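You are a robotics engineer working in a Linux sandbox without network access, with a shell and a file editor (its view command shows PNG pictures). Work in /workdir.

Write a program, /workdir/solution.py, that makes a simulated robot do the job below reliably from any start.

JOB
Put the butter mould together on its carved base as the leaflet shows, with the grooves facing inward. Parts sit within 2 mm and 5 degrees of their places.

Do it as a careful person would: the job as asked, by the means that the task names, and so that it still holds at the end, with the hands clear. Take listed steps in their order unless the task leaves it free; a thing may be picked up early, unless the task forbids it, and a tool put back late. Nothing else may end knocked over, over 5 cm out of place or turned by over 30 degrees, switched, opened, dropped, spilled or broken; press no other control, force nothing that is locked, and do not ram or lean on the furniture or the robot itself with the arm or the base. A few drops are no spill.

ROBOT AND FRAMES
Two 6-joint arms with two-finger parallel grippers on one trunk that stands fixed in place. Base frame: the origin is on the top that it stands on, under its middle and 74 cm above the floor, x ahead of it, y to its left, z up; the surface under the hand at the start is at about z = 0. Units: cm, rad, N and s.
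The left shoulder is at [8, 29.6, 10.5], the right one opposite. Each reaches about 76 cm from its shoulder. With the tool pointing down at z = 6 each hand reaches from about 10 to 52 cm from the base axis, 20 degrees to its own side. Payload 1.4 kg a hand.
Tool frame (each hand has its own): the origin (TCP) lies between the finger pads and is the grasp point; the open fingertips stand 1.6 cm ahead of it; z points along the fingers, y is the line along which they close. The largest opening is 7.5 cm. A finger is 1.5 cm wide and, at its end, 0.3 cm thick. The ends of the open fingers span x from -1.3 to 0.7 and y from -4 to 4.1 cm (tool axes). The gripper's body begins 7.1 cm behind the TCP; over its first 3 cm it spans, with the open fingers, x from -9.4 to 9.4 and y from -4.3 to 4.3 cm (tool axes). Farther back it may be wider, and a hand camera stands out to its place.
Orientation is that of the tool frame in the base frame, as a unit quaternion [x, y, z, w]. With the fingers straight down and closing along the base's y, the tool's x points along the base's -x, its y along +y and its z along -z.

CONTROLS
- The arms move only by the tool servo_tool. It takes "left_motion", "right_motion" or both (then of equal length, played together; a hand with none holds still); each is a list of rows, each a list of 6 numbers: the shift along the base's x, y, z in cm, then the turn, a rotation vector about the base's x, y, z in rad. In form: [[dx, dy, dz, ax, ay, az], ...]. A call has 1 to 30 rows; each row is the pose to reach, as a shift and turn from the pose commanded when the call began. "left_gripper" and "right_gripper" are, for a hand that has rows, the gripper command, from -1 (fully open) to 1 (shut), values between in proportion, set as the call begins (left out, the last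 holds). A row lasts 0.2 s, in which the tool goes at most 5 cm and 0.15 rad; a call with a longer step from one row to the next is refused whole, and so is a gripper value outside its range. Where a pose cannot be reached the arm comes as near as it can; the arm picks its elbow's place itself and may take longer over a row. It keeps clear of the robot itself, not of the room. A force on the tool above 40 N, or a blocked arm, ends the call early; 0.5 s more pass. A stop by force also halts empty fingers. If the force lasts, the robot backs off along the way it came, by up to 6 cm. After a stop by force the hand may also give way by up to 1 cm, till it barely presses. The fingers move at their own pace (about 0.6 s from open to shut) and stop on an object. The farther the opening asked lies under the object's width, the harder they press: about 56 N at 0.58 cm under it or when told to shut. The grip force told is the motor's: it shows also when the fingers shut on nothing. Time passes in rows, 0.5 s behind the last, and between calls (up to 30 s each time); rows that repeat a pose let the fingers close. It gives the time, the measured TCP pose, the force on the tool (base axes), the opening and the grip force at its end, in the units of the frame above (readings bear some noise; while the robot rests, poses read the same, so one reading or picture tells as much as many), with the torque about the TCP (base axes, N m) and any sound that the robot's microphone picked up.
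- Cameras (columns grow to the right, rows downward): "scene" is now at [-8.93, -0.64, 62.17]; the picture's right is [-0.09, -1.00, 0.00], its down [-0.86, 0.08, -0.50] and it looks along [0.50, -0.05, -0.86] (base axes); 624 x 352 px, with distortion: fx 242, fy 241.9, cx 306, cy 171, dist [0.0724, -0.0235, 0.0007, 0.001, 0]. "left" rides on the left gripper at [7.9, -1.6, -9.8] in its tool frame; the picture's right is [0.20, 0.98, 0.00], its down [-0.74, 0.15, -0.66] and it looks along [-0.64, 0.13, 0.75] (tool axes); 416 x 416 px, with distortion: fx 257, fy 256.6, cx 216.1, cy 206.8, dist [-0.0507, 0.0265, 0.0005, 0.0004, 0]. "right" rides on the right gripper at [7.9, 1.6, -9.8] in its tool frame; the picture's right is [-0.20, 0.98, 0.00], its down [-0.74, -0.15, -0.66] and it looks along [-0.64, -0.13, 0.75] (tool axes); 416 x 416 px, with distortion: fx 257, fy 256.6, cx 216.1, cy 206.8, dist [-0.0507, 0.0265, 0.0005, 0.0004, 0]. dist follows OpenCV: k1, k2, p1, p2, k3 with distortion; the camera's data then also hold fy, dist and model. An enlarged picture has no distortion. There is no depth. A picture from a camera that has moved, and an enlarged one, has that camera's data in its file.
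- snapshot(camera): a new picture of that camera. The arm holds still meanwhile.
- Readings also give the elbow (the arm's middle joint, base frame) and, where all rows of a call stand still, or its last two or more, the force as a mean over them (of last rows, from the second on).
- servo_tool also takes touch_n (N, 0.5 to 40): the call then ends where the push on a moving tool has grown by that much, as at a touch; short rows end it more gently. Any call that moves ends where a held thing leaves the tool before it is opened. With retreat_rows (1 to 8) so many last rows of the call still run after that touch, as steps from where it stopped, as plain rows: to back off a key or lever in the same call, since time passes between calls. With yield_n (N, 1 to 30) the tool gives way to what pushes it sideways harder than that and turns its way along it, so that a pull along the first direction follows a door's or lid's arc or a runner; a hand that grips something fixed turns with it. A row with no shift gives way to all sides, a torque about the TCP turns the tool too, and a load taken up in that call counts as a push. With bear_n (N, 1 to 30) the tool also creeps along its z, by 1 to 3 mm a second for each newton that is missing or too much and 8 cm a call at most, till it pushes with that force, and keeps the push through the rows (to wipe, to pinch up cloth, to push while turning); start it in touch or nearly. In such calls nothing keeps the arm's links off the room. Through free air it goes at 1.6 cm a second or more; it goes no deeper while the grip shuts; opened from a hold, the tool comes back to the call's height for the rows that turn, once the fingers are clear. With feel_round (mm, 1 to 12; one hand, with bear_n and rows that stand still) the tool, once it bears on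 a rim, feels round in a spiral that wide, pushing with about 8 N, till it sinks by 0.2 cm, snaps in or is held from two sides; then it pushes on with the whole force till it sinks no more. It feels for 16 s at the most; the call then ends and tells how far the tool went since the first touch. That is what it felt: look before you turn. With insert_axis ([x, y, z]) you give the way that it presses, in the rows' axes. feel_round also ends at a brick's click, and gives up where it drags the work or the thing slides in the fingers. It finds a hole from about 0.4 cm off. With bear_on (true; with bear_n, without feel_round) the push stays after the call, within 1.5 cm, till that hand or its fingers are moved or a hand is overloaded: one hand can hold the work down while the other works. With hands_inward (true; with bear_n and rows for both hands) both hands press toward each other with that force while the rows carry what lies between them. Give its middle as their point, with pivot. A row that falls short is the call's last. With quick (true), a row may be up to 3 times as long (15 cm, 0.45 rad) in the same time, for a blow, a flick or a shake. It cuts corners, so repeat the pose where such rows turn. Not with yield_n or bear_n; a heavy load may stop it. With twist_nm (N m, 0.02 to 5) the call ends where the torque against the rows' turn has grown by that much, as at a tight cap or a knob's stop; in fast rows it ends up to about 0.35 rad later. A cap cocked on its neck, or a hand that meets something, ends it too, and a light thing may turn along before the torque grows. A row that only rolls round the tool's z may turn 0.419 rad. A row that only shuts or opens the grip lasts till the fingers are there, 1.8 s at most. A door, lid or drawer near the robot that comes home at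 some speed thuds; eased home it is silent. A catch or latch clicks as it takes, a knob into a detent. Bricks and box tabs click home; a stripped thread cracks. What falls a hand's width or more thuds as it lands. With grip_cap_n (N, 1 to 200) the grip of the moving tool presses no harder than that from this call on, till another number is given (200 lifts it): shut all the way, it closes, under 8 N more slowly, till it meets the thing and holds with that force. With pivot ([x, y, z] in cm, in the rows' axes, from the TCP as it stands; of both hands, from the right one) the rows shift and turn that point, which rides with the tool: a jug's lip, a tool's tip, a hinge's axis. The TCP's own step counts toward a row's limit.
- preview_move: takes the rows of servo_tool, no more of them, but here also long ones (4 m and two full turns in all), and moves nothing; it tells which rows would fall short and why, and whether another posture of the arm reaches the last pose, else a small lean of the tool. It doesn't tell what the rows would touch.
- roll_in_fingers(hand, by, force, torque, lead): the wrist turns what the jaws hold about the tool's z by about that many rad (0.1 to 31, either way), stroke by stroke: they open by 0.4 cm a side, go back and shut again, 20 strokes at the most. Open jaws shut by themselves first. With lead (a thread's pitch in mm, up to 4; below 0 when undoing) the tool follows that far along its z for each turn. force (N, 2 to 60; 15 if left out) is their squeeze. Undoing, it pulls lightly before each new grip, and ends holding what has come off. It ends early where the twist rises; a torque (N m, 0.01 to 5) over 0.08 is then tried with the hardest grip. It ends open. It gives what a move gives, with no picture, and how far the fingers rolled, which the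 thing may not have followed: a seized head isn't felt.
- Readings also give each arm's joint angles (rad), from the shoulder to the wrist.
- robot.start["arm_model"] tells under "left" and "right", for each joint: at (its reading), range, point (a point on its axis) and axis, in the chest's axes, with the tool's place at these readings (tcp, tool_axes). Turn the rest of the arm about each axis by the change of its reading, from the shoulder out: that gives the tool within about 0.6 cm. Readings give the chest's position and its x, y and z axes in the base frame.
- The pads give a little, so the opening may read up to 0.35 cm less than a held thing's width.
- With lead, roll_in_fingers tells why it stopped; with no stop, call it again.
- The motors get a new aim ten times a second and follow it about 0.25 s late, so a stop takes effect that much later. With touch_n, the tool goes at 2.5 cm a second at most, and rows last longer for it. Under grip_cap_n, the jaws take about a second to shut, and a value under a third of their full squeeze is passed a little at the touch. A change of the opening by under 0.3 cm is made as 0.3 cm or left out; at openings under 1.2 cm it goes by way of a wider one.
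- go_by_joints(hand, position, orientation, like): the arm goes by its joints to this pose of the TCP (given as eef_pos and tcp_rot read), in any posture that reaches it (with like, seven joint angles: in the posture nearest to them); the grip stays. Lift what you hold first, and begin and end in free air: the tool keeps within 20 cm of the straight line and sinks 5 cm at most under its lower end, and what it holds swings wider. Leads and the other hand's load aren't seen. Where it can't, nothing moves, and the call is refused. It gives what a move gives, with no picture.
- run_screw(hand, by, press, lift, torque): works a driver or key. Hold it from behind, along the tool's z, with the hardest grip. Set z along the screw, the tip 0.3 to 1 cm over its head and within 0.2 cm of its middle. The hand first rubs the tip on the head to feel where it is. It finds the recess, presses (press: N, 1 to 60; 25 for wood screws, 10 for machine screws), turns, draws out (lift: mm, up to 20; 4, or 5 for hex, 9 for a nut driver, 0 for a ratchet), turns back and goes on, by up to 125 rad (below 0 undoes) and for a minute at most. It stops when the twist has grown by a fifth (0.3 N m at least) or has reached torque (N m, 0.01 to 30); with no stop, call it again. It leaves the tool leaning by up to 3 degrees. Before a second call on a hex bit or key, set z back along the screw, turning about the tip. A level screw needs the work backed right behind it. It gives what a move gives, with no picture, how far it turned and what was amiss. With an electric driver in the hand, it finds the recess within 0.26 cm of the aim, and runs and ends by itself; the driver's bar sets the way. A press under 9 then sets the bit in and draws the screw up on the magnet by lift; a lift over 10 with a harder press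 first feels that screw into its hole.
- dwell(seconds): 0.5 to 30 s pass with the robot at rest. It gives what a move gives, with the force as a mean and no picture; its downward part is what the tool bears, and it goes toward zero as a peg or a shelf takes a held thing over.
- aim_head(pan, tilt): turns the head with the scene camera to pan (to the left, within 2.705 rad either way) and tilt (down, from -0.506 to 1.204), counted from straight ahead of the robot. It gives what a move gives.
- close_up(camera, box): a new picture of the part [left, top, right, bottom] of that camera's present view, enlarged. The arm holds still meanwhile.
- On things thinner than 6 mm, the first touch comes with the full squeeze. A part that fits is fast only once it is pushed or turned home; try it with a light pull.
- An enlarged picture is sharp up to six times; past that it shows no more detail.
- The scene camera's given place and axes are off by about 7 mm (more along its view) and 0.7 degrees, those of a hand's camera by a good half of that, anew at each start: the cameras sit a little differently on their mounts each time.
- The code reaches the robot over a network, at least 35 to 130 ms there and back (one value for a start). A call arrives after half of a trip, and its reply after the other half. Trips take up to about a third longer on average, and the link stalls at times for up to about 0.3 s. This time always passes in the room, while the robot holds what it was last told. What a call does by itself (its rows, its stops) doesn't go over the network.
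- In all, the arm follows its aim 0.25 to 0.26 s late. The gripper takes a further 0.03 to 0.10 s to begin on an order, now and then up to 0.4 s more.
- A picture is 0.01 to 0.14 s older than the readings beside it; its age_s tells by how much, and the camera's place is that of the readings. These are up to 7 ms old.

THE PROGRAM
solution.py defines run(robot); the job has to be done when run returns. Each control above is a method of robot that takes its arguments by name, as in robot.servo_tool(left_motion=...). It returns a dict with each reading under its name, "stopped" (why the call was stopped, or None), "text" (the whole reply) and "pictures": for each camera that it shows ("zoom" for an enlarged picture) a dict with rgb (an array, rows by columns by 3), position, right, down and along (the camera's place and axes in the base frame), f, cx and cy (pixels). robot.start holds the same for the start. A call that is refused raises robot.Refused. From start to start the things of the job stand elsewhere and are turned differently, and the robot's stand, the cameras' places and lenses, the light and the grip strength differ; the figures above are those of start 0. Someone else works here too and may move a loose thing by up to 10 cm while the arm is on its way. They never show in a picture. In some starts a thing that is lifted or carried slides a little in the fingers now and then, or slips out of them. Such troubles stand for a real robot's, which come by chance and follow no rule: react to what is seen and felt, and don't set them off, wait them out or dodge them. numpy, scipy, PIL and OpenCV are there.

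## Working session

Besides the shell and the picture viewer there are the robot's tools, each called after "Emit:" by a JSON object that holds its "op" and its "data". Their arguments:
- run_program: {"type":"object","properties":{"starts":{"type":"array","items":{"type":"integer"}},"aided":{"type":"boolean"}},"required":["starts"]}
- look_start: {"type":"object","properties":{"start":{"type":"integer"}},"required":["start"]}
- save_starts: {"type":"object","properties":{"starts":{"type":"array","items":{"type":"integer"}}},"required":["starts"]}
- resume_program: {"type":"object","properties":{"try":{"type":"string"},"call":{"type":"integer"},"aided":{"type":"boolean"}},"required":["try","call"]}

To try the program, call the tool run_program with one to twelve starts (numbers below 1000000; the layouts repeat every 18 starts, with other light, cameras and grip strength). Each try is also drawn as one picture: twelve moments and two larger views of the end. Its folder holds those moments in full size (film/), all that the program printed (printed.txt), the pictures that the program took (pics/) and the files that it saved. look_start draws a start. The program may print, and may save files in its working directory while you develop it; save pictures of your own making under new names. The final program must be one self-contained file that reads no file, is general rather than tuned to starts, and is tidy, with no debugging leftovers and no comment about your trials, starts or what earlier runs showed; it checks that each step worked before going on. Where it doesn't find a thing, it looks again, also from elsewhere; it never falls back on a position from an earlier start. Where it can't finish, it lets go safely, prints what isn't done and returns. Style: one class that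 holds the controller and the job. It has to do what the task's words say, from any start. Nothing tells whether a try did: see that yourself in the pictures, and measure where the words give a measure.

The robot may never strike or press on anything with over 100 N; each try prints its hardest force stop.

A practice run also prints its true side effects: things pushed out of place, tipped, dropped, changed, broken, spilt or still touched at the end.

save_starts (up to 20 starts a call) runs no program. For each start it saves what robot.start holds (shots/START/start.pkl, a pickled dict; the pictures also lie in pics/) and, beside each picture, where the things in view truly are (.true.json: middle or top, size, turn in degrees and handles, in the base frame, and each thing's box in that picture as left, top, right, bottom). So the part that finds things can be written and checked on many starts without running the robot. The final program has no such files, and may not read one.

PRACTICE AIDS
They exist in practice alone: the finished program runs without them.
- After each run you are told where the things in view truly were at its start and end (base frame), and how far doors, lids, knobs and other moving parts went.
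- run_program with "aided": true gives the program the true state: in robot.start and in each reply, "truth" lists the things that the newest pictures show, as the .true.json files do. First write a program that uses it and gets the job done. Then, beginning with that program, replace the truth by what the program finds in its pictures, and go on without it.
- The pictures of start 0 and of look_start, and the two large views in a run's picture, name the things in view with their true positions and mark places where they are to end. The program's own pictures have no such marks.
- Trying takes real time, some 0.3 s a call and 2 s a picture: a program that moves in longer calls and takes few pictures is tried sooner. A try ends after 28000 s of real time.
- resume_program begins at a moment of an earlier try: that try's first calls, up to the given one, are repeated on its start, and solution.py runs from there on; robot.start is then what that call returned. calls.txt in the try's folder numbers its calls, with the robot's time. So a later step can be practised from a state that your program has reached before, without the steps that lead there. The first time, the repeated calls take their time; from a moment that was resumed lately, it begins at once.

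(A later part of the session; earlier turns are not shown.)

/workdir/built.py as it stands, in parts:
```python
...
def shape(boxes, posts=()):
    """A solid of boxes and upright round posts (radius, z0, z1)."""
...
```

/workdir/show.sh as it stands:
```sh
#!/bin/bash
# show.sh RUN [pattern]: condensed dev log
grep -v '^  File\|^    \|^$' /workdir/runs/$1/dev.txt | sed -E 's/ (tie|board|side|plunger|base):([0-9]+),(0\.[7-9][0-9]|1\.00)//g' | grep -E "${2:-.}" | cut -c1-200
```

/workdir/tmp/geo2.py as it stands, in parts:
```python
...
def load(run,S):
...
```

Emit:
{"op": "run_program", "data": {"starts": [126,127,128,129,130,132,135,136,137,138,139,142]}}

```text
start 126: the program ran to its end; ended at 801 s after 523 calls; force stops 0; side effects: none; picture: runs/023_start126/film.png
truly, at the start (base frame, cm): carved mould base middle [33.6, -8.9, 1.1], turned -9.0 degrees; grooved mould side middle [12.6, -14.0, 3.1], turned -41.0 degrees; mould end board middle [23.5, -25.0, 2.7], turned -60.0 degrees; brass tie middle [50.4, -23.1, 1.3], turned 14.0 degrees; grooved mould side middle [12.3, 7.9, 3.1], turned -15.0 degrees; mould end board middle [27.3, -29.7, 2.7], turned -10.0 degrees; brass tie middle [63.9, -19.1, 1.3], turned 180.0 degrees; butter plunger middle [25.7, 12.9, 4.2], turned -161.0 degrees; butter mould leaflet middle [55.2, 11.3, 13.3], turned -43.0 degrees; coarse salt crock middle [14.1, 52.3, 6.0], turned -30.0 degrees
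truly, at the end (base frame, cm): carved mould base middle [33.6, -8.9, 1.1], turned -9.0 degrees; grooved mould side middle [33.1, -12.6, 4.5], turned -9.0 degrees; mould end board middle [27.9, -8.0, 4.9], turned -9.0 degrees; brass tie middle [40.3, -9.9, 7.8], turned -11.0 degrees; grooved mould side middle [34.2, -5.3, 4.5], turned 171.0 degrees; mould end board middle [39.4, -9.8, 4.9], turned 171.0 degrees; brass tie middle [26.4, -7.7, 7.1], turned 171.0 degrees; butter plunger middle [33.6, -8.9, 6.4], turned 171.0 degrees; coarse salt crock middle [14.1, 52.3, 6.0], turned -30.0 degrees
33 the side slipped out of the fingers
128 the board slipped out of the fingers
233 the tie slipped out of the fingers
244 the right hand does not see the parts where they were
257 the right hand does not see the parts where they were
271 the right hand does not see the parts where they were
287 the right hand does not see the parts where they were
301 the right hand does not see the parts where they were
321 the fingers missed the tie
335 the right hand does not see the parts where they were
350 the right hand does not see the parts where they were
361 the right hand does not see the parts where they were
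379 the fingers missed the tie
475 the plunger slipped out of the fingers
The butter mould is put together.
calls 524 real 979 cpu 131 seated 7

start 127: the program ran to its end; ended at 646 s after 428 calls; force stops 0; side effects: none; picture: runs/023_start127/film.png
truly, at the start (base frame, cm): carved mould base middle [30.2, 32.6, 1.1], turned -49.0 degrees; grooved mould side middle [53.7, 39.7, 3.1], turned -130.0 degrees; mould end board middle [26.6, 12.2, 2.7], turned -170.0 degrees; brass tie middle [31.6, 1.7, 1.3], turned -13.0 degrees; grooved mould side middle [58.8, 35.3, 3.1], turned -148.0 degrees; mould end board middle [25.1, -3.6, 2.7], turned -137.0 degrees; brass tie middle [44.7, 9.4, 1.3], turned 162.0 degrees; butter plunger middle [61.2, 24.0, 4.2], turned -140.0 degrees; glazed butter bowl middle [23.5, -43.3, 3.6], turned 135.0 degrees; butter mould leaflet middle [63.4, -0.9, 13.3], turned -136.0 degrees
truly, at the end (base frame, cm): carved mould base middle [30.2, 32.6, 1.1], turned -49.0 degrees; grooved mould side middle [33.0, 35.0, 4.5], turned 131.0 degrees; mould end board middle [26.4, 36.9, 4.9], turned -49.0 degrees; brass tie middle [35.1, 27.0, 7.1], turned -49.0 degrees; grooved mould side middle [27.4, 30.1, 4.5], turned -49.0 degrees; mould end board middle [34.1, 28.2, 4.9], turned 131.0 degrees; brass tie middle [25.4, 38.1, 7.1], turned -49.0 degrees; butter plunger middle [30.2, 32.6, 6.4], turned -50.0 degrees; glazed butter bowl middle [23.5, -43.3, 3.6], turned 135.0 degrees
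35 the side slipped out of the fingers
128 the board slipped out of the fingers
258 the tie slipped out of the fingers
381 the plunger slipped out of the fingers
The butter mould is put together.
calls 429 real 770 cpu 70 seated 7

start 128: the program ran to its end; ended at 755 s after 510 calls; force stops 0; side effects: none; picture: runs/023_start128/film.png
truly, at the start (base frame, cm): carved mould base middle [34.4, -16.7, 1.1], turned 44.0 degrees; grooved mould side middle [8.8, -10.9, 3.1], turned -6.0 degrees; mould end board middle [37.2, -31.5, 2.7], turned -31.0 degrees; brass tie middle [48.8, -28.9, 1.3], turned 62.0 degrees; grooved mould side middle [17.7, -6.7, 3.1], turned -36.0 degrees; mould end board middle [42.3, -41.9, 2.7], turned -52.0 degrees; brass tie middle [57.0, -41.2, 1.3], turned 164.0 degrees; butter plunger middle [20.7, 15.5, 4.2], turned 58.0 degrees; butter mould leaflet middle [59.2, -4.2, 13.3], turned -46.0 degrees; coarse salt crock middle [14.1, 45.3, 6.0], turned -30.0 degrees
truly, at the end (base frame, cm): carved mould base middle [34.4, -16.8, 1.1], turned 44.0 degrees; grooved mould side middle [31.8, -14.2, 4.5], turned -136.0 degrees; mould end board middle [38.5, -12.7, 4.9], turned -136.0 degrees; brass tie middle [29.1, -22.0, 7.1], turned 44.0 degrees; grooved mould side middle [36.9, -19.4, 4.5], turned 44.0 degrees; mould end board middle [30.2, -20.9, 4.9], turned -136.0 degrees; brass tie middle [39.6, -11.6, 7.1], turned 45.0 degrees; butter plunger middle [34.4, -16.8, 6.4], turned 44.0 degrees; coarse salt crock middle [14.1, 45.3, 6.0], turned -30.0 degrees
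35 the side slipped out of the fingers
160 the board slipped out of the fingers
314 the tie slipped out of the fingers
385 the right hand does not see the parts where they were
395 the right hand does not see the parts where they were
405 the right hand does not see the parts where they were
462 the plunger slipped out of the fingers
The butter mould is put together.
calls 511 real 909 cpu 81 seated 7

start 129: the program ran to its end; ended at 798 s after 525 calls; force stops 0; side effects: none; picture: runs/023_start129/film.png
truly, at the start (base frame, cm): carved mould base middle [36.5, -16.7, 1.1], turned -141.0 degrees; grooved mould side middle [17.8, -9.7, 3.1], turned -30.0 degrees; mould end board middle [46.2, -36.6, 2.7], turned -75.0 degrees; brass tie middle [74.4, -30.3, 1.3], turned -99.0 degrees; grooved mould side middle [24.0, 1.0, 3.1], turned -26.0 degrees; mould end board middle [56.3, -30.2, 2.7], turned -45.0 degrees; brass tie middle [64.4, -35.8, 1.3], turned -140.0 degrees; butter plunger middle [28.3, 12.6, 4.2], turned 46.0 degrees; coarse salt crock middle [21.2, 45.3, 6.0], turned -30.0 degrees; butter mould leaflet middle [57.4, 1.1, 13.3], turned -51.0 degrees
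truly, at the end (base frame, cm): carved mould base middle [36.5, -16.7, 1.1], turned -141.0 degrees; grooved mould side middle [34.2, -13.8, 4.5], turned -141.0 degrees; mould end board middle [32.0, -20.4, 4.9], turned -141.0 degrees; brass tie middle [42.2, -12.0, 7.1], turned -141.0 degrees; grooved mould side middle [38.8, -19.6, 4.5], turned 39.0 degrees; mould end board middle [41.0, -13.0, 4.9], turned -141.0 degrees; brass tie middle [30.7, -21.3, 7.1], turned -141.0 degrees; butter plunger middle [36.5, -16.7, 6.4], turned 39.0 degrees; coarse salt crock middle [21.2, 45.3, 6.0], turned -30.0 degrees
35 the side slipped out of the fingers
157 the board slipped out of the fingers
282 the tie slipped out of the fingers
366 the fingers missed the tie
479 the plunger slipped out of the fingers
The butter mould is put together.
calls 526 real 899 cpu 88 seated 7

start 130: the program ran to its end; ended at 677 s after 467 calls; force stops 0; side effects: none; picture: runs/023_start130/film.png
truly, at the start (base frame, cm): carved mould base middle [30.3, -27.0, 1.1], turned 49.0 degrees; grooved mould side middle [15.1, -4.8, 3.1], turned -61.0 degrees; mould end board middle [43.8, -31.7, 2.7], turned -50.0 degrees; brass tie middle [40.7, -13.2, 1.3], turned 177.0 degrees; grooved mould side middle [20.9, 2.8, 3.1], turned -31.0 degrees; mould end board middle [50.1, -40.1, 2.7], turned -37.0 degrees; brass tie middle [65.6, -28.2, 1.3], turned -84.0 degrees; butter plunger middle [42.3, -0.3, 4.2], turned 149.0 degrees; coarse salt crock middle [21.2, 45.3, 6.0], turned -30.0 degrees; butter mould leaflet middle [53.7, 13.2, 13.3], turned -45.0 degrees
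truly, at the end (base frame, cm): carved mould base middle [30.3, -27.0, 1.1], turned 49.0 degrees; grooved mould side middle [27.6, -24.5, 4.5], turned -131.0 degrees; mould end board middle [26.5, -31.3, 4.9], turned -131.0 degrees; brass tie middle [35.2, -21.4, 7.1], turned -131.0 degrees; grooved mould side middle [33.1, -29.4, 4.5], turned 49.0 degrees; mould end board middle [34.2, -22.6, 4.9], turned -131.0 degrees; brass tie middle [25.4, -32.6, 7.1], turned -131.0 degrees; butter plunger middle [30.4, -26.9, 6.4], turned 49.0 degrees; coarse salt crock middle [21.2, 45.3, 6.0], turned -30.0 degrees
36 the side slipped out of the fingers
120 the fingers missed the side
209 the board slipped out of the fingers
305 the tie slipped out of the fingers
421 the plunger slipped out of the fingers
The butter mould is put together.
calls 468 real 794 cpu 74 seated 7

start 132: the program ran to its end; ended at 122 s after 98 calls; force stops 0; side effects: none; picture: runs/023_start132/film.png
truly, at the start (base frame, cm): carved mould base middle [25.4, -9.6, 1.1], turned -140.0 degrees; grooved mould side middle [3.7, -14.1, 3.1], turned -36.0 degrees; mould end board middle [35.4, -31.5, 2.7], turned -53.0 degrees; brass tie middle [46.8, -22.2, 1.3], turned 16.0 degrees; grooved mould side middle [10.7, 4.5, 3.1], turned -73.0 degrees; mould end board middle [35.3, -38.9, 2.7], turned -22.0 degrees; brass tie middle [16.2, -24.6, 1.3], turned 110.0 degrees; butter plunger middle [21.6, 23.5, 4.2], turned -43.0 degrees; coarse salt crock middle [10.6, 48.8, 6.0], turned -30.0 degrees; butter mould leaflet middle [51.6, 8.1, 13.3], turned -44.0 degrees
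truly, at the end (base frame, cm): carved mould base middle [25.4, -9.6, 1.1], turned -140.0 degrees; grooved mould side middle [23.1, -6.7, 4.5], turned -140.0 degrees; mould end board middle [35.4, -31.5, 2.7], turned -53.0 degrees; brass tie middle [46.8, -22.2, 1.3], turned 16.0 degrees; grooved mould side middle [7.5, 1.9, 0.7], turned -67.0 degrees; mould end board middle [35.3, -38.9, 2.7], turned -22.0 degrees; brass tie middle [16.2, -24.6, 1.3], turned 110.0 degrees; butter plunger middle [21.6, 23.5, 4.2], turned -43.0 degrees; coarse salt crock middle [10.6, 48.8, 6.0], turned -30.0 degrees
36 the side slipped out of the fingers
80 no way to take the side
90 no way to take the side
98 no way to take the side
eption, another exception occurred:

Traceback (most recent call last):
  File "solution.py", line 1993, in go
    try: getattr(b,job)()
         ~~~~~~~~~~~~~~^^
  File "solution.py", line 1860, in build
    self.report(trouble)
    ~~~~~~~~~~~^^^^^^^^^
  File "solution.py", line 1950, in report
    if s.same>=3: raise KeyError('stuck')
                  ^^^^^^^^^^^^^^^^^^^^^^^
KeyError: 'stuck'

calls 99 real 208 cpu 32 seated 1

start 135: the program ran to its end; ended at 834 s after 624 calls; force stops 0; side effects: none; picture: runs/023_start135/film.png
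truly, at the start (base frame, cm): carved mould base middle [36.8, -3.8, 1.1], turned 146.0 degrees; grooved mould side middle [10.4, 2.0, 3.1], turned -51.0 degrees; mould end board middle [32.3, -30.7, 2.7], turned -30.0 degrees; brass tie middle [56.2, -33.2, 1.3], turned 77.0 degrees; grooved mould side middle [13.3, 5.8, 3.1], turned -45.0 degrees; mould end board middle [40.6, -33.6, 2.7], turned -5.0 degrees; brass tie middle [24.0, -10.2, 1.3], turned -172.0 degrees; butter plunger middle [21.6, 11.3, 4.2], turned -127.0 degrees; butter mould leaflet middle [49.9, 14.5, 13.3], turned -46.0 degrees; coarse salt crock middle [14.1, 52.3, 6.0], turned -30.0 degrees
truly, at the end (base frame, cm): carved mould base middle [36.8, -3.8, 1.1], turned 146.0 degrees; grooved mould side middle [34.8, -6.9, 4.5], turned -34.0 degrees; mould end board middle [32.1, -0.5, 4.9], turned -34.0 degrees; brass tie middle [30.7, 0.4, 7.1], turned 146.0 degrees; grooved mould side middle [38.9, -0.7, 4.5], turned 146.0 degrees; mould end board middle [41.7, -7.0, 4.9], turned 146.0 degrees; brass tie middle [24.6, -12.4, 0.6], turned -36.0 degrees; butter plunger middle [21.6, 11.3, 4.2], turned -127.0 degrees; coarse salt crock middle [14.1, 52.3, 6.0], turned -30.0 degrees; butter mould leaflet middle [49.9, 14.5, 13.3], turned -46.0 degrees
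35 the side slipped out of the fingers
135 the board slipped out of the fingers
260 the tie slipped out of the fingers
313 the tie slipped out of the fingers
329 the right hand does not see the parts where they were
341 the right hand does not see the parts where they were
356 the right hand does not see the parts where they were
368 the right hand does not see the parts where they were
382 the right hand does not see the parts where they were
398 the right hand does not see the parts where they were
418 the fingers missed the tie
430 the right hand does not see the parts where they were
449 the fingers missed the tie
461 the right hand does not see the parts where they were
472 the right hand does not see the parts where they were
491 the fingers missed the tie
511 the fingers missed the tie
523 the right hand does not see the parts where they were
542 the fingers missed the tie
554 the right hand does not see the parts where they were
574 the fingers missed the tie
595 the fingers missed the tie
608 the right hand does not see the parts where they were
622 the right hand does not see the parts where they were
Not done: 1 x tie, 1 x plunger
calls 625 real 963 cpu 121 seated 5

start 136: the program ran to its end; ended at 910 s after 586 calls; force stops 0; side effects: none; picture: runs/023_start136/film.png
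truly, at the start (base frame, cm): carved mould base middle [31.8, -18.2, 1.1], turned -116.0 degrees; grooved mould side middle [12.1, -10.0, 3.1], turned -76.0 degrees; mould end board middle [48.6, -21.0, 2.7], turned -77.0 degrees; brass tie middle [45.5, -8.0, 1.3], turned -149.0 degrees; grooved mould side middle [14.6, 2.4, 3.1], turned -29.0 degrees; mould end board middle [41.5, -30.1, 2.7], turned -4.0 degrees; brass tie middle [56.5, -15.4, 1.3], turned 174.0 degrees; butter plunger middle [21.9, 15.8, 4.2], turned 86.0 degrees; butter mould leaflet middle [53.2, 11.2, 13.3], turned -46.0 degrees; coarse salt crock middle [14.1, 52.3, 6.0], turned -30.0 degrees
truly, at the end (base frame, cm): carved mould base middle [31.8, -18.2, 1.1], turned -116.0 degrees; grooved mould side middle [28.5, -16.5, 4.5], turned -116.0 degrees; mould end board middle [34.4, -12.9, 4.9], turned -116.0 degrees; brass tie middle [28.6, -24.8, 7.1], turned 64.0 degrees; grooved mould side middle [35.1, -19.8, 4.5], turned 64.0 degrees; mould end board middle [29.3, -23.4, 4.9], turned 64.0 degrees; brass tie middle [35.1, -11.5, 7.1], turned 64.0 degrees; butter plunger middle [31.8, -18.2, 6.4], turned 64.0 degrees; coarse salt crock middle [14.1, 52.3, 6.0], turned -30.0 degrees
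34 the side slipped out of the fingers
190 the board slipped out of the fingers
287 the tie slipped out of the fingers
356 the right hand does not see the parts where they were
389 the right hand does not see the parts where they were
436 the fingers missed the tie
464 the right hand does not see the parts where they were
536 the plunger slipped out of the fingers
The butter mould is put together.
calls 587 real 985 cpu 92 seated 7

start 137: the program ran to its end; ended at 585 s after 396 calls; force stops 0; side effects: none; picture: runs/023_start137/film.png
truly, at the start (base frame, cm): carved mould base middle [39.1, -14.5, 1.1], turned -78.0 degrees; grooved mould side middle [14.1, -4.1, 3.1], turned -37.0 degrees; mould end board middle [44.6, -30.6, 2.7], turned -71.0 degrees; brass tie middle [44.3, -40.3, 1.3], turned -125.0 degrees; grooved mould side middle [20.3, -2.5, 3.1], turned -50.0 degrees; mould end board middle [56.0, -30.3, 2.7], turned -7.0 degrees; brass tie middle [65.7, -36.7, 1.3], turned -114.0 degrees; butter plunger middle [29.5, 3.7, 4.2], turned 135.0 degrees; coarse salt crock middle [21.2, 45.3, 6.0], turned -30.0 degrees; butter mould leaflet middle [62.6, -1.8, 13.3], turned -51.0 degrees
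truly, at the end (base frame, cm): carved mould base middle [39.1, -14.5, 1.1], turned -78.0 degrees; grooved mould side middle [35.4, -15.2, 4.5], turned -78.0 degrees; mould end board middle [40.3, -20.2, 4.9], turned -78.0 degrees; brass tie middle [40.6, -21.8, 7.1], turned -79.0 degrees; grooved mould side middle [42.7, -13.7, 4.5], turned 102.0 degrees; mould end board middle [37.9, -8.8, 4.9], turned -78.0 degrees; brass tie middle [37.6, -7.1, 7.1], turned -78.0 degrees; butter plunger middle [39.2, -14.5, 6.4], turned 102.0 degrees; coarse salt crock middle [21.2, 45.3, 6.0], turned -30.0 degrees
31 the side slipped out of the fingers
121 the board slipped out of the fingers
217 the tie slipped out of the fingers
336 the plunger slipped out of the fingers
The butter mould is put together.
calls 397 real 686 cpu 65 seated 7

start 138: the program ran to its end; ended at 49 s after 33 calls; force stops 0; side effects: none; picture: runs/023_start138/film.png
truly, at the start (base frame, cm): carved mould base middle [43.6, 18.6, 1.1], turned 121.0 degrees; grooved mould side middle [43.6, 40.6, 3.1], turned -118.0 degrees; mould end board middle [35.3, 6.5, 2.7], turned -172.0 degrees; brass tie middle [34.8, -4.4, 1.3], turned 69.0 degrees; grooved mould side middle [59.8, 33.7, 3.1], turned -136.0 degrees; mould end board middle [28.7, 11.5, 2.7], turned -132.0 degrees; brass tie middle [19.4, 14.9, 1.3], turned -33.0 degrees; butter plunger middle [64.1, 24.8, 4.2], turned -177.0 degrees; glazed butter bowl middle [23.5, -43.3, 3.6], turned 135.0 degrees; butter mould leaflet middle [61.5, -3.4, 13.3], turned -136.0 degrees
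truly, at the end (base frame, cm): carved mould base middle [43.6, 18.6, 1.1], turned 121.0 degrees; grooved mould side middle [43.6, 40.6, 3.1], turned -118.0 degrees; mould end board middle [35.3, 6.5, 2.7], turned -172.0 degrees; brass tie middle [34.8, -4.4, 1.3], turned 69.0 degrees; grooved mould side middle [59.2, 33.9, 3.1], turned -137.0 degrees; mould end board middle [28.7, 11.5, 2.7], turned -132.0 degrees; brass tie middle [19.4, 14.9, 1.3], turned -33.0 degrees; butter plunger middle [64.1, 24.8, 4.2], turned -177.0 degrees; glazed butter bowl middle [23.5, -43.3, 3.6], turned 135.0 degrees; butter mould leaflet middle [61.5, -3.4, 13.3], turned -136.0 degrees; coarse salt crock middle [101.8, 35.4, 6.0], turned -120.0 degrees
~~~~~^^^^^^^^^^^^^^^^^^
  File "solution.py", line 1820, in advance
    self.insert(arm, choice.seat, choice.goal)
    ~~~~~~~~~~~^^^^^^^^^^^^^^^^^^^^^^^^^^^^^^^
  File "solution.py", line 1727, in insert
    part, base, depth = arm.load, self.base(), DEPTHS[arm.load.kind]
                                                      ^^^^^^^^^^^^^
AttributeError: 'NoneType' object has no attribute 'kind'

calls 34 real 72 cpu 14 seated 0

start 139: the program ran to its end; ended at 1010 s after 616 calls; force stops 0; side effects: none; picture: runs/023_start139/film.png
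truly, at the start (base frame, cm): carved mould base middle [36.3, -24.2, 1.1], turned -176.0 degrees; grooved mould side middle [12.3, -15.1, 3.1], turned -43.0 degrees; mould end board middle [49.2, -33.6, 2.7], turned -33.0 degrees; brass tie middle [57.1, -19.1, 1.3], turned -22.0 degrees; grooved mould side middle [21.9, 1.0, 3.1], turned -38.0 degrees; mould end board middle [58.6, -35.2, 2.7], turned -30.0 degrees; brass tie middle [37.6, -2.7, 1.3], turned 46.0 degrees; butter plunger middle [25.6, 10.7, 4.2], turned -34.0 degrees; coarse salt crock middle [21.2, 45.3, 6.0], turned -30.0 degrees; butter mould leaflet middle [59.5, 6.0, 13.3], turned -46.0 degrees
truly, at the end (base frame, cm): carved mould base middle [30.2, -22.1, 1.1], turned -175.0 degrees; grooved mould side middle [30.5, -25.8, 4.5], turned 5.0 degrees; mould end board middle [35.9, -21.7, 4.9], turned 5.0 degrees; brass tie middle [45.0, -21.3, 0.6], turned -179.0 degrees; grooved mould side middle [29.8, -18.4, 4.5], turned -175.0 degrees; mould end board middle [24.4, -22.6, 4.9], turned 5.0 degrees; brass tie middle [30.6, -2.6, 0.6], turned 175.0 degrees; butter plunger middle [25.6, 10.7, 4.2], turned -34.0 degrees; coarse salt crock middle [21.2, 45.3, 6.0], turned -30.0 degrees
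32 the side slipped out of the fingers
46 the right hand does not see the parts where they were
137 the board slipped out of the fingers
237 the tie slipped out of the fingers
257 the fingers missed the tie
274 the left hand does not see the parts where they were
295 the fingers missed the tie
320 the tie slipped out of the fingers
338 the fingers missed the tie
359 the fingers missed the tie
380 the fingers missed the tie
397 the right hand does not see the parts where they were
416 the fingers missed the tie
427 the right arm was stopped: out of reach
440 the right hand does not see the parts where they were
460 the fingers missed the tie
479 the fingers missed the tie
498 the fingers missed the tie
517 the fingers missed the tie
537 the fingers missed the tie
557 the fingers missed the tie
577 the fingers missed the tie
595 the fingers missed the tie
613 the fingers missed the tie
Not done: 2 x tie, 1 x plunger
calls 617 real 1087 cpu 203 seated 4

start 142: the program ran to its end; ended at 614 s after 421 calls; force stops 0; side effects: none; picture: runs/023_start142/film.png
truly, at the start (base frame, cm): carved mould base middle [41.6, 10.4, 1.1], turned -88.0 degrees; grooved mould side middle [42.8, 45.0, 3.1], turned -134.0 degrees; mould end board middle [19.6, 10.4, 2.7], turned -155.0 degrees; brass tie middle [24.1, 27.5, 1.3], turned -93.0 degrees; grooved mould side middle [56.9, 35.2, 3.1], turned -123.0 degrees; mould end board middle [29.6, -0.6, 2.7], turned -145.0 degrees; brass tie middle [12.9, -0.7, 1.3], turned 158.0 degrees; butter plunger middle [59.7, 21.2, 4.2], turned 157.0 degrees; glazed butter bowl middle [23.5, -43.3, 3.6], turned 135.0 degrees; butter mould leaflet middle [60.2, -5.8, 13.3], turned -135.0 degrees
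truly, at the end (base frame, cm): carved mould base middle [41.6, 10.4, 1.1], turned -88.0 degrees; grooved mould side middle [37.9, 10.2, 4.5], turned -88.0 degrees; mould end board middle [41.9, 4.6, 4.9], turned -88.0 degrees; brass tie middle [41.3, 17.8, 7.1], turned -88.0 degrees; grooved mould side middle [45.3, 10.5, 4.5], turned 92.0 degrees; mould end board middle [41.4, 16.2, 4.9], turned -88.0 degrees; brass tie middle [41.9, 3.6, 7.8], turned -100.0 degrees; butter plunger middle [55.5, 19.9, 4.2], turned 156.0 degrees; butter mould leaflet middle [60.2, -5.8, 13.3], turned -135.0 degrees; glazed butter bowl middle [23.5, -43.3, 3.6], turned 135.0 degrees
33 the side slipped out of the fingers
158 the board slipped out of the fingers
260 the tie slipped out of the fingers
308 the right hand does not see the parts where they were
340 the left hand does not see the parts where they were
412 the plunger slipped out of the fingers
415 no way to take the tie
418 no way to take the tie
421 no way to take the tie
eption, another exception occurred:

Traceback (most recent call last):
  File "solution.py", line 1993, in go
    try: getattr(b,job)()
         ~~~~~~~~~~~~~~^^
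  File "solution.py", line 1860, in build
    self.report(trouble)
    ~~~~~~~~~~~^^^^^^^^^
  File "solution.py", line 1950, in report
    if s.same>=3: raise KeyError('stuck')
                  ^^^^^^^^^^^^^^^^^^^^^^^
KeyError: 'stuck'

calls 422 real 732 cpu 77 seated 4
```

```bash
cd /workdir && ./show.sh 023_start126 | awk '$1>=225' | sed -E 's/survey:.*(tie\([^ ]*) .*(tie\([^ ]*).*/survey \1 \2/' | cut -c1-165 | grep -v "look.* st=[0-9.]* *\(load.*\)\?$"
```

```text
225 345s at grip [-0.4 0.2 -0.6 | 0.15 0.25 -0.07] F [-1.4, -1.1, -0.6] w 3.1
230 352s TEST drop tie 11.0
233 356s TROUBLE the tie slipped out of the fingers
240 361s survey tie(63.0,-18.8,1.3) tie(43.7,-18.8,1.3)
240 361s plan tie at [ 63.04 -18.77] n=1 right cost 10.9 slant 38 twist -55 pad [0.  0.  2.6] -> seat [7.4 0.  5.8]
240 361s plan tie at [ 63.04 -18.77] n=1 right cost 10.4 slant 38 twist -55 pad [0.  0.  2.2] -> seat [-7.4  0.   5.8]
240 361s plan tie at [ 43.7  -18.76] n=1 right cost 1.4 slant 7 twist 0 pad [0.  0.  2.4] -> seat [7.4 0.  5.8]
240 361s plan tie at [ 43.7  -18.76] n=1 right cost 1.2 slant 15 twist 0 pad [0.  0.  2.2] -> seat [-7.4  0.   5.8]
240 361s plan tie at [ 43.7  -18.76] n=1 right cost 1.4 slant 7 twist 0 pad [0.  0.  2.4] -> seat [7.4 0.  5.8]
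244 371s   look38 r sw=0.14 hand[-0.8 -1.9 1.8 | -0.03 -0.14 -0.40] st=1.0 tie:40,0.26
244 371s TROUBLE the right hand does not see the parts where they were
250 375s survey tie(62.8,-18.7,1.3) tie(43.7,-18.5,1.3)
250 375s plan tie at [ 62.8  -18.74] n=1 right cost 9.2 slant 38 twist -40 pad [0.  0.  2.2] -> seat [7.4 0.  5.8]
250 375s plan tie at [ 62.8  -18.74] n=1 right cost 9.2 slant 38 twist -40 pad [0.  0.  2.2] -> seat [-7.4  0.   5.8]
250 375s plan tie at [ 43.72 -18.51] n=1 right cost 1.2 slant 8 twist 0 pad [0.  0.  2.2] -> seat [7.4 0.  5.8]
250 375s plan tie at [ 43.72 -18.51] n=1 right cost 1.3 slant 15 twist 0 pad [0.  0.  2.2] -> seat [-7.4  0.   5.8]
250 375s plan tie at [ 43.72 -18.51] n=1 right cost 1.2 slant 8 twist 0 pad [0.  0.  2.2] -> seat [7.4 0.  5.8]
254 385s   look39 r sw=0.50 hand[-11.0 6.1 0.8 | -2.56 -1.54 0.90] st=1.8 tie:67,0.62
254 385s plan tie at [ 44.38 -18.81] n=1 right cost 0.9 slant 8 twist 0 pad [0.  0.  2.2] -> seat [7.4 0.  5.8]
257 389s   look40 r sw=0.00 hand[-1.2 0.9 -0.5 | -0.04 0.04 0.11] st=0.8 tie:63,0.41
257 389s TROUBLE the right hand does not see the parts where they were
264 396s survey tie(62.6,-18.7,1.3) tie(43.5,-18.7,1.3)
264 396s plan tie at [ 62.57 -18.7 ] n=1 right cost 9.1 slant 38 twist -40 pad [0.  0.  2.2] -> seat [7.4 0.  5.8]
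264 396s plan tie at [ 62.57 -18.7 ] n=1 right cost 9.1 slant 38 twist -40 pad [0.  0.  2.2] -> seat [-7.4  0.   5.8]
264 396s plan tie at [ 43.53 -18.73] n=1 right cost 2.4 slant 30 twist 0 pad [0.  0.  2.2] -> seat [7.4 0.  5.8]
264 396s plan tie at [ 43.53 -18.73] n=1 right cost 2.5 slant 30 twist 0 pad [0.  0.  2.2] -> seat [-7.4  0.   5.8]
264 396s plan tie at [ 43.53 -18.73] n=1 right cost 2.4 slant 30 twist 0 pad [0.  0.  2.2] -> seat [7.4 0.  5.8]
268 407s   look41 r sw=0.48 hand[-11.4 5.9 -1.0 | -3.07 -1.02 1.21] st=1.9 tie:70,0.62
268 407s plan tie at [ 43.95 -18.86] n=1 right cost 2.4 slant 30 twist 0 pad [0.  0.  2.2] -> seat [7.4 0.  5.8]
271 411s   look42 r sw=0.12 hand[-3.5 0.2 -0.2 | -0.08 -0.14 -0.14] st=1.5 tie:67,0.29
271 411s   look43 r sw=0.22 hand[-3.5 0.2 -0.2 | -0.08 -0.14 -0.14] st=1.5 tie:67,0.29
271 411s TROUBLE the right hand does not see the parts where they were
278 418s survey tie(62.6,-18.8,1.3) tie(43.6,-18.5,1.3)
278 418s plan tie at [ 62.58 -18.76] n=1 right cost 9.1 slant 38 twist -40 pad [0.  0.  2.2] -> seat [7.4 0.  5.8]
278 418s plan tie at [ 62.58 -18.76] n=1 right cost 12.2 slant 30 twist -55 pad [0.  0.  2.6] -> seat [-7.4  0.   5.8]
278 418s plan tie at [ 43.55 -18.52] n=1 right cost 4.0 slant 0 twist 0 pad [0.  0.  2.2] -> seat [7.4 0.  5.8]
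278 418s plan tie at [ 43.55 -18.52] n=1 right cost 5.1 slant 8 twist 0 pad [0.  0.  2.4] -> seat [-7.4  0.   5.8]
278 418s plan tie at [ 43.55 -18.52] n=1 right cost 5.1 slant 8 twist 0 pad [0.  0.  2.4] -> seat [-7.4  0.   5.8]
282 429s   look44 r sw=0.49 hand[-12.0 6.0 0.0 | -2.42 -1.61 0.74] st=1.9 tie:66,0.68
282 429s plan tie at [ 44.2  -18.81] n=1 right cost 4.9 slant 30 twist 0 pad [0.  0.  2.4] -> seat [-7.4  0.   5.8]
287 441s   look45 r sw=0.16 hand[-7.9 0.7 -4.9 | -0.36 0.96 0.29] st=2.1 tie:69,0.38
287 441s   look46 r sw=0.26 hand[-7.9 0.7 -4.8 | -0.35 0.93 0.29] st=2.0 tie:62,0.44
287 441s TROUBLE the right hand does not see the parts where they were
294 447s survey tie(62.6,-18.8,1.3) tie(43.6,-18.5,1.3)
294 447s plan tie at [ 62.6  -18.76] n=1 right cost 9.1 slant 38 twist -40 pad [0.  0.  2.2] -> seat [7.4 0.  5.8]
294 447s plan tie at [ 62.6  -18.76] n=1 right cost 12.9 slant 30 twist -55 pad [0.  0.  2.6] -> seat [-7.4  0.   5.8]
294 447s plan tie at [ 43.57 -18.54] n=1 right cost 4.0 slant 0 twist 0 pad [0.  0.  2.2] -> seat [7.4 0.  5.8]
294 447s plan tie at [ 43.57 -18.54] n=1 right cost 5.1 slant 7 twist 0 pad [0.  0.  2.4] -> seat [-7.4  0.   5.8]
294 447s plan tie at [ 43.57 -18.54] n=1 right cost 5.1 slant 7 twist 0 pad [0.  0.  2.4] -> seat [-7.4  0.   5.8]
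298 457s   look47 r sw=0.52 hand[-14.7 4.3 2.3 | -2.45 -0.66 0.10] st=1.7 tie:45,0.52
298 457s plan tie at [ 44.37 -18.25] n=1 right cost 4.7 slant 7 twist 0 pad [0.  0.  2.2] -> seat [-7.4  0.   5.8]
301 461s   look48 r sw=0.14 hand[-2.0 1.5 -2.3 | -0.57 -0.44 0.35] st=1.4 tie:60,0.45
301 461s TROUBLE the right hand does not see the parts where they were
308 467s survey tie(62.4,-18.9,1.3) tie(43.4,-18.6,1.3)
308 467s plan tie at [ 62.41 -18.87] n=1 right cost 9.0 slant 38 twist -40 pad [0.  0.  2.2] -> seat [7.4 0.  5.8]
308 467s plan tie at [ 62.41 -18.87] n=1 right cost 9.1 slant 38 twist -40 pad [0.  0.  2.2] -> seat [-7.4  0.   5.8]
308 467s plan tie at [ 43.39 -18.6 ] n=1 right cost 5.4 slant 30 twist 0 pad [0.  0.  2.2] -> seat [7.4 0.  5.8]
308 467s plan tie at [ 43.39 -18.6 ] n=1 right cost 5.5 slant 30 twist 0 pad [0.  0.  2.2] -> seat [-7.4  0.   5.8]
308 467s plan tie at [ 43.39 -18.6 ] n=1 right cost 5.4 slant 30 twist 0 pad [0.  0.  2.2] -> seat [7.4 0.  5.8]
312 478s   look49 r sw=0.48 hand[-13.9 4.4 0.0 | -3.01 -1.08 1.10] st=1.9 tie:70,0.62
312 478s plan tie at [ 43.82 -18.93] n=1 right cost 5.3 slant 7 twist 20 pad [0.  0.  2.2] -> seat [7.4 0.  5.8]
316 490s   look50 r sw=0.15 hand[-3.0 -0.7 -1.8 | 0.03 0.44 0.20] st=0.9 tie:63,0.57
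319 497s at grip [0.4 -0.4 -1.3 | -0.01 0.32 -0.05] F [1.0, -0.7, -0.3] w 4.67
321 499s TROUBLE the fingers missed the tie
328 505s survey tie(62.3,-18.9,1.3) tie(43.2,-18.7,1.3)
328 505s plan tie at [ 62.27 -18.89] n=1 right cost 9.9 slant 38 twist -40 pad [0.  0.  2.2] -> seat [7.4 0.  5.8]
328 505s plan tie at [ 62.27 -18.89] n=1 right cost 9.9 slant 38 twist -40 pad [0.  0.  2.2] -> seat [-7.4  0.   5.8]
328 505s plan tie at [ 43.24 -18.74] n=1 right cost 5.5 slant 8 twist -20 pad [0.  0.  2.2] -> seat [7.4 0.  5.8]
328 505s plan tie at [ 43.24 -18.74] n=1 right cost 5.8 slant 15 twist -20 pad [0.  0.  2.2] -> seat [-7.4  0.   5.8]
328 505s plan tie at [ 43.24 -18.74] n=1 right cost 5.5 slant 8 twist -20 pad [0.  0.  2.2] -> seat [7.4 0.  5.8]
332 516s   look51 r sw=0.14 hand[-0.7 -0.7 1.3 | 0.04 -0.28 -0.54] st=0.9 tie:60,0.64
332 516s plan tie at [ 43.85 -18.96] n=1 right cost 5.3 slant 8 twist 20 pad [0.  0.  2.2] -> seat [7.4 0.  5.8]
335 522s   look52 r sw=0.13 hand[-1.7 2.1 0.1 | -0.06 -0.39 0.12] st=1.4 tie:64,0.44
335 522s TROUBLE the right hand does not see the parts where they were
343 530s survey tie(62.1,-18.9,1.3) tie(43.1,-18.7,1.3)
343 530s plan tie at [ 62.13 -18.91] n=1 right cost 9.0 slant 38 twist -40 pad [0.  0.  2.2] -> seat [7.4 0.  5.8]
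343 530s plan tie at [ 62.13 -18.91] n=1 right cost 9.0 slant 38 twist -40 pad [0.  0.  2.2] -> seat [-7.4  0.   5.8]
343 530s plan tie at [ 43.11 -18.65] n=1 right cost 7.0 slant 30 twist -20 pad [0.  0.  2.2] -> seat [7.4 0.  5.8]
343 530s plan tie at [ 43.11 -18.65] n=1 right cost 7.0 slant 30 twist -20 pad [0.  0.  2.2] -> seat [-7.4  0.   5.8]
343 530s plan tie at [ 43.11 -18.65] n=1 right cost 7.0 slant 30 twist -20 pad [0.  0.  2.2] -> seat [7.4 0.  5.8]
347 541s   look53 r sw=0.48 hand[-16.2 4.4 -0.6 | -2.81 -1.20 0.19] st=2.1 tie:64,0.67
347 541s plan tie at [ 43.24 -18.96] n=1 right cost 6.8 slant 30 twist -20 pad [0.  0.  2.2] -> seat [7.4 0.  5.8]
350 545s   look54 r sw=0.12 hand[-2.5 1.4 -1.2 | -0.14 0.11 0.19] st=1.3 tie:78,0.24
350 545s   look55 r sw=0.22 hand[-2.5 1.4 -1.2 | -0.14 0.11 0.19] st=1.3 tie:78,0.24
350 545s TROUBLE the right hand does not see the parts where they were
357 551s survey tie(62.2,-18.9,1.3) tie(43.1,-18.7,1.3)
357 551s plan tie at [ 62.16 -18.91] n=1 right cost 9.0 slant 38 twist -40 pad [0.  0.  2.2] -> seat [7.4 0.  5.8]
357 551s plan tie at [ 62.16 -18.91] n=1 right cost 9.0 slant 38 twist -40 pad [0.  0.  2.2] -> seat [-7.4  0.   5.8]
357 551s plan tie at [ 43.12 -18.66] n=1 right cost 7.0 slant 0 twist 0 pad [0.  0.  2.2] -> seat [7.4 0.  5.8]
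357 551s plan tie at [ 43.12 -18.66] n=1 right cost 7.7 slant 8 twist 0 pad [0.  0.  2.2] -> seat [-7.4  0.   5.8]
357 551s plan tie at [ 43.12 -18.66] n=1 right cost 7.0 slant 0 twist 0 pad [0.  0.  2.2] -> seat [7.4 0.  5.8]
361 562s   look56 r sw=0.51 hand[-19.6 4.1 2.5 | -2.64 -1.09 0.15] st=2.1 tie:44,0.43
361 562s TROUBLE the right hand does not see the parts where they were
367 565s survey tie(61.9,-18.9,1.3) tie(42.9,-18.6,1.3)
367 565s plan tie at [ 61.94 -18.94] n=1 right cost 9.0 slant 38 twist -40 pad [0.  0.  2.2] -> seat [7.4 0.  5.8]
367 565s plan tie at [ 61.94 -18.94] n=1 right cost 9.0 slant 38 twist -40 pad [0.  0.  2.2] -> seat [-7.4  0.   5.8]
367 565s plan tie at [ 42.94 -18.57] n=1 right cost 7.2 slant 8 twist 0 pad [0.  0.  2.2] -> seat [7.4 0.  5.8]
367 565s plan tie at [ 42.94 -18.57] n=1 right cost 7.6 slant 8 twist 0 pad [0.  0.  2.2] -> seat [-7.4  0.   5.8]
367 565s plan tie at [ 42.94 -18.57] n=1 right cost 7.2 slant 8 twist 0 pad [0.  0.  2.2] -> seat [7.4 0.  5.8]
371 577s   look57 r sw=0.50 hand[-18.6 5.8 1.2 | -2.58 -1.51 0.29] st=2.2 tie:67,0.64
371 577s plan tie at [ 43.56 -18.91] n=1 right cost 5.3 slant 8 twist 20 pad [0.  0.  2.2] -> seat [7.4 0.  5.8]
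374 581s   look58 r sw=0.00 hand[-0.6 0.7 -0.5 | -0.02 -0.08 0.15] st=0.6 tie:64,0.16
374 581s   look59 r sw=0.12 hand[-3.4 0.0 0.2 | -0.01 -0.36 -0.38] st=1.9 side:26,0.63 tie:84,0.50
374 581s   look60 r sw=0.22 hand[-3.4 0.0 0.2 | -0.01 -0.36 -0.38] st=1.9 side:26,0.63 tie:84,0.50
377 588s at grip [-0.4 0.6 -1.0 | -0.07 0.13 -0.03] F [-2.9, -1.6, -0.4] w 4.73
379 590s TROUBLE the fingers missed the tie
387 598s survey tie(61.9,-18.8,1.3) tie(42.8,-18.9,1.3)
387 598s plan tie at [ 61.92 -18.83] n=1 right cost 10.3 slant 38 twist -55 pad [0.  0.  2.2] -> seat [7.4 0.  5.8]
387 598s plan tie at [ 61.92 -18.83] n=1 right cost 10.3 slant 38 twist -55 pad [0.  0.  2.2] -> seat [-7.4  0.   5.8]
387 598s plan tie at [ 42.85 -18.93] n=1 right cost 8.4 slant 30 twist 0 pad [0.  0.  2.2] -> seat [7.4 0.  5.8]
387 598s plan tie at [ 42.85 -18.93] n=1 right cost 4.5 slant 30 twist 0 pad [0.  0.  2.4] -> seat [-7.4  0.   5.8]
387 598s plan tie at [ 42.85 -18.93] n=1 right cost 4.5 slant 30 twist 0 pad [0.  0.  2.4] -> seat [-7.4  0.   5.8]
391 610s   look61 r sw=0.15 hand[-5.5 -1.1 1.2 | -0.16 -0.54 0.11] st=2.1 board:35,0.54 tie:35,0.66
391 610s   look62 r sw=0.25 hand[-5.7 -6.0 2.8 | -0.56 -1.17 0.25] st=3.5 base:92,0.61 side:52,0.64 board:28,0.61 tie:35,0.69
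391 610s plan tie at [ 43.53 -18.85] n=1 right cost 4.8 slant 23 twist 0 pad [0.  0.  2.6] -> seat [-7.4  0.   5.8]
394 614s   look63 r sw=0.00 hand[0.2 -0.3 1.6 | -0.04 -0.41 0.13] st=0.8 side:54,0.56 board:39,0.39 tie:71,0.65
394 614s   look64 r sw=0.11 hand[0.1 -0.3 0.7 | -0.04 -0.24 0.11] st=0.5 side:50,0.53 board:40,0.38 tie:71,0.67
394 614s   look65 r sw=0.21 hand[0.1 -0.3 0.7 | -0.04 -0.24 0.11] st=0.5 side:50,0.53 board:40,0.38 tie:71,0.67
397 621s at grip [-0.3 0.6 -2.5 | 0.05 0.34 -0.18] F [0.6, 0.4, -0.8] w 3.07
399 624s plan tie at [ 43.45 -18.65] n=1 right cost 4.1 slant 23 twist 0 pad [0.  0.  2.6] -> seat [-7.4  0.   5.8]
411 638s hover seen [1.1 0.7 -1.8 | 0.55 -0.21 0.14] F [0.0, 0.7, -1.0] w 1.1
412 644s entered [0.3 1.3 0.4 | -0.13 0.23 0.12] F [-2.5, -1.1, -2.0] w 1.1
416 649s down seen [-3.3 -2.0 3.0 | -1.85 0.75 -0.32] F [1.4, -0.3, 0.7] w 1.1
419 654s down seen [-0.1 -0.6 0.0 | -0.13 0.80 -0.28] F [0.8, -1.1, 0.7] w 1.1
423 657s seat tie 114 0.95 [-0.5 -0.3 0.2 | -0.31 0.83 0.25]
423 657s plan tie at [ 61.97 -18.83] n=1 right cost 10.4 slant 38 twist -55 pad [0.  0.  2.2] -> seat [7.4 0.  5.8]
428 666s plan tie at [ 61.91 -18.91] n=1 right cost 10.4 slant 38 twist -55 pad [0.  0.  2.2] -> seat [7.4 0.  5.8]
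434 677s at grip [0.1 0.1 -1.9 | 0.00 0.12 0.05] F [2.6, 0.9, 1.6] w 7.51
436 679s plan tie at [ 61.39 -18.97] n=1 right cost 2.6 slant 38 twist -0 pad [0.  0.  2.2] -> seat [7.4 0.  5.8]
448 696s hover seen [-0.6 0.6 -2.3 | 0.38 -0.07 -0.06] F [3.0, 1.6, 0.7] w 1.04
449 701s entered [0.8 0.4 -0.0 | -0.15 0.09 0.03] F [-2.8, -1.6, -3.4] w 1.04
453 706s down seen [-0.8 -0.9 1.5 | -0.45 -0.08 -0.32] F [-1.6, -0.4, 0.0] w 1.04
457 710s seat tie 128 0.92 [-0.7 -0.9 0.4 | 0.13 0.13 -0.19]
457 710s plan plunger at [23.99 13.64] n=1 right cost 0.4 slant 15 twist 0 pad [0.  0.  7.1] -> seat [0.  0.  2.2]
461 715s plan plunger at [23.96 13.66] n=1 right cost 0.4 slant 15 twist 0 pad [0.  0.  7.1] -> seat [0.  0.  2.2]
467 725s at grip [0.9 0.9 -0.4 | -0.11 -0.09 -0.01] F [0.9, 1.3, 0.2] w 5.05
472 733s TEST drop plunger 9.3
475 736s TROUBLE the plunger slipped out of the fingers
482 742s survey tie(24.4,-7.1,7.1)S tie(39.0,-9.6,7.1)S
482 742s plan plunger at [25.9  11.37] n=1 right cost 0.4 slant 15 twist 0 pad [0.  0.  7.1] -> seat [0.  0.  2.2]
486 751s plan plunger at [25.84 11.37] n=1 right cost 0.4 slant 15 twist 0 pad [0.  0.  7.1] -> seat [0.  0.  2.2]
492 761s at grip [0.2 0.4 -1.6 | -0.20 -0.02 -0.13] F [2.3, 4.1, 1.6] w 4.96
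494 763s plan plunger at [25.86 11.33] n=1 right cost 0.3 slant 15 twist -0 pad [-0.  -0.   7.1] -> seat [0.  0.  2.2]
506 780s hover seen [-0.9 1.1 -2.2 | 0.18 -0.08 -0.14] F [0.8, -0.1, -1.1] w 2.84
507 785s entered [-0.5 0.2 -0.1 | -0.06 -0.08 -0.02] F [-0.6, -0.7, -1.8] w 2.84
513 792s down seen [-0.2 -0.3 1.6 | 0.38 -0.27 -0.30] F [1.2, 1.9, 1.6] w 2.84
517 795s seat plunger 91 0.72 [-0.5 -0.6 0.9 | 0.46 -0.20 -0.25]
523 800s survey tie(24.3,-7.1,7.2)S tie(38.9,-9.6,7.1)S
```

```bash
cd /workdir && ls runs/023_start126/film; python3 - <<'E'
import cv2,numpy as np,pickle
L=pickle.load(open('runs/023_start126/log.pkl','rb'))
def pic(k): return list(L[k][2]['pictures'].values())[0]['rgb']
print([(k,L[k][0]) for k in range(514,len(L))])
a=[cv2.resize(pic(k),(416,416)) for k in (456,516,244)]
b=[cv2.resize(pic(k),(624,350)) for k in (457,521)]
cv2.imwrite('tmp/m.jpg',np.vstack([np.hstack(a),np.hstack(b)])[...,::-1])
E
```

```text
00_0s.png
01_60s.png
02_129s.png
03_194s.png
04_335s.png
05_407s.png
06_479s.png
07_551s.png
08_628s.png
09_685s.png
10_751s.png
11_801s.png
[(514, 'servo_tool'), (515, 'servo_tool'), (516, 'snapshot'), (517, 'close_up'), (518, 'servo_tool'), (519, 'servo_tool'), (520, 'snapshot'), (521, 'close_up'), (522, 'close_up'), (523, 'close_up')]
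```

View /workdir/tmp/m.jpg

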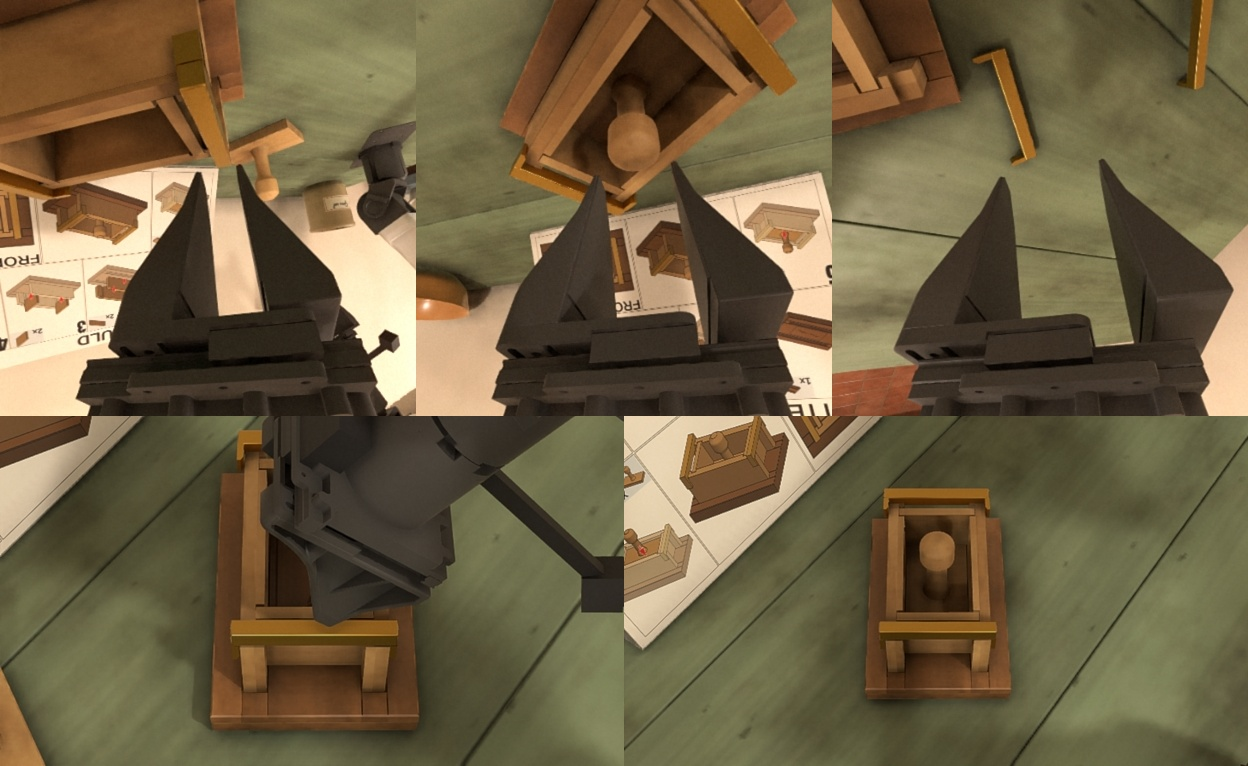

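```bash
cd /workdir && python3 - <<'E'
import cv2,numpy as np,pickle
L=pickle.load(open('runs/023_start126/log.pkl','rb'))
def pic(k): return list(L[k][2]['pictures'].values())[0]['rgb']
print([(k,L[k][0][:5],L[k][1].get('camera','')) for k in range(452,len(L)) if L[k][0] in('snapshot','close_up')])
f=cv2.imread('runs/023_start126/film.png')[...,::-1]; print(f.shape)
cv2.imwrite('tmp/m.jpg',f[f.shape[0]*55//100:][...,::-1])
E
grep -E "^(45[3-7]|49[0-9]|5[01][0-9]) .*look" runs/023_start126/dev.txt | cut -c1-220
```

```text
[(452, 'snaps', 'right'), (453, 'close', 'scene'), (456, 'snaps', 'right'), (457, 'close', 'scene'), (460, 'snaps', 'scene'), (461, 'snaps', 'right'), (464, 'snaps', 'right'), (478, 'snaps', 'scene'), (479, 'close', 'scene'), (480, 'close', 'scene'), (481, 'close', 'scene'), (482, 'close', 'scene'), (485, 'snaps', 'scene'), (486, 'snaps', 'right'), (489, 'snaps', 'right'), (497, 'snaps', 'scene'), (498, 'snaps', 'right'), (499, 'close', 'scene'), (502, 'snaps', 'right'), (503, 'close', 'scene'), (505, 'snaps', 'right'), (506, 'close', 'scene'), (512, 'snaps', 'right'), (513, 'close', 'scene'), (516, 'snaps', 'right'), (517, 'close', 'scene'), (520, 'snaps', 'scene'), (521, 'close', 'scene'), (522, 'close', 'scene'), (523, 'close', 'scene')]
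(1000, 1280, 3)
453 706s   look77 r sw=0.00 hand[0.5 -0.1 0.4 | 0.05 -0.07 -0.06] st=0.5 base:157,0.95 tie:73,0.76 board:27,1.00 plunger:60,0.97 side:67,0.98 side:73,0.87 board:13,1.00 tie:59,0.89 load[-0.1 -0.1 -0.0 | 0.07 -0.08 0.07]
457 710s   look78 r sw=0.00 hand[-0.1 -0.1 -0.0 | 0.06 0.04 -0.00] st=0.5 base:148,0.94 tie:93,0.92 board:38,0.95 plunger:61,0.98 side:56,0.95 side:96,0.93 board:19,0.95 tie:36,0.77
499 768s   look83 r sw=0.14 hand[-1.2 -0.3 1.0 | 0.22 0.43 0.13] st=1.1 base:157,0.90 tie:78,0.92 board:40,1.00 side:61,0.97 side:52,0.95 board:33,0.97 tie:65,0.89 plunger:193,0.91 load[-0.0 -0.3 -2.1 | -0.03 -0.31 -0.09
503 775s   look84 r sw=0.00 hand[0.2 1.1 -0.3 | -0.00 0.04 0.00] st=0.6 base:191,0.96 tie:79,0.98 board:53,0.90 side:114,0.93 side:61,0.95 tie:58,0.90 plunger:166,0.98 load[0.3 0.0 -0.2 | -0.11 -0.32 0.04]
506 780s   look85 r sw=0.00 hand[0.3 -0.3 -0.2 | -0.03 0.05 -0.07] st=0.4 base:194,0.95 tie:83,0.95 board:39,0.85 side:105,0.85 side:65,0.97 tie:57,0.90 plunger:146,0.98 load[-0.0 0.0 0.1 | 0.11 0.12 0.06]
513 792s   look86 r sw=0.00 hand[0.1 0.2 -0.1 | 0.02 -0.01 -0.04] st=0.2 base:221,0.96 tie:117,0.93 board:82,0.99 side:131,0.97 side:79,0.98 tie:30,0.77 plunger:37,0.81 load[-0.2 -0.0 -0.1 | 0.12 0.47 0.03]
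517 795s   look87 r sw=0.00 hand[-0.1 0.0 -0.5 | 0.01 0.02 0.02] st=0.5 base:174,0.94 tie:97,0.94 board:68,1.00 side:112,0.96 side:96,0.98 board:12,1.00 tie:45,0.84 plunger:41,0.81
```

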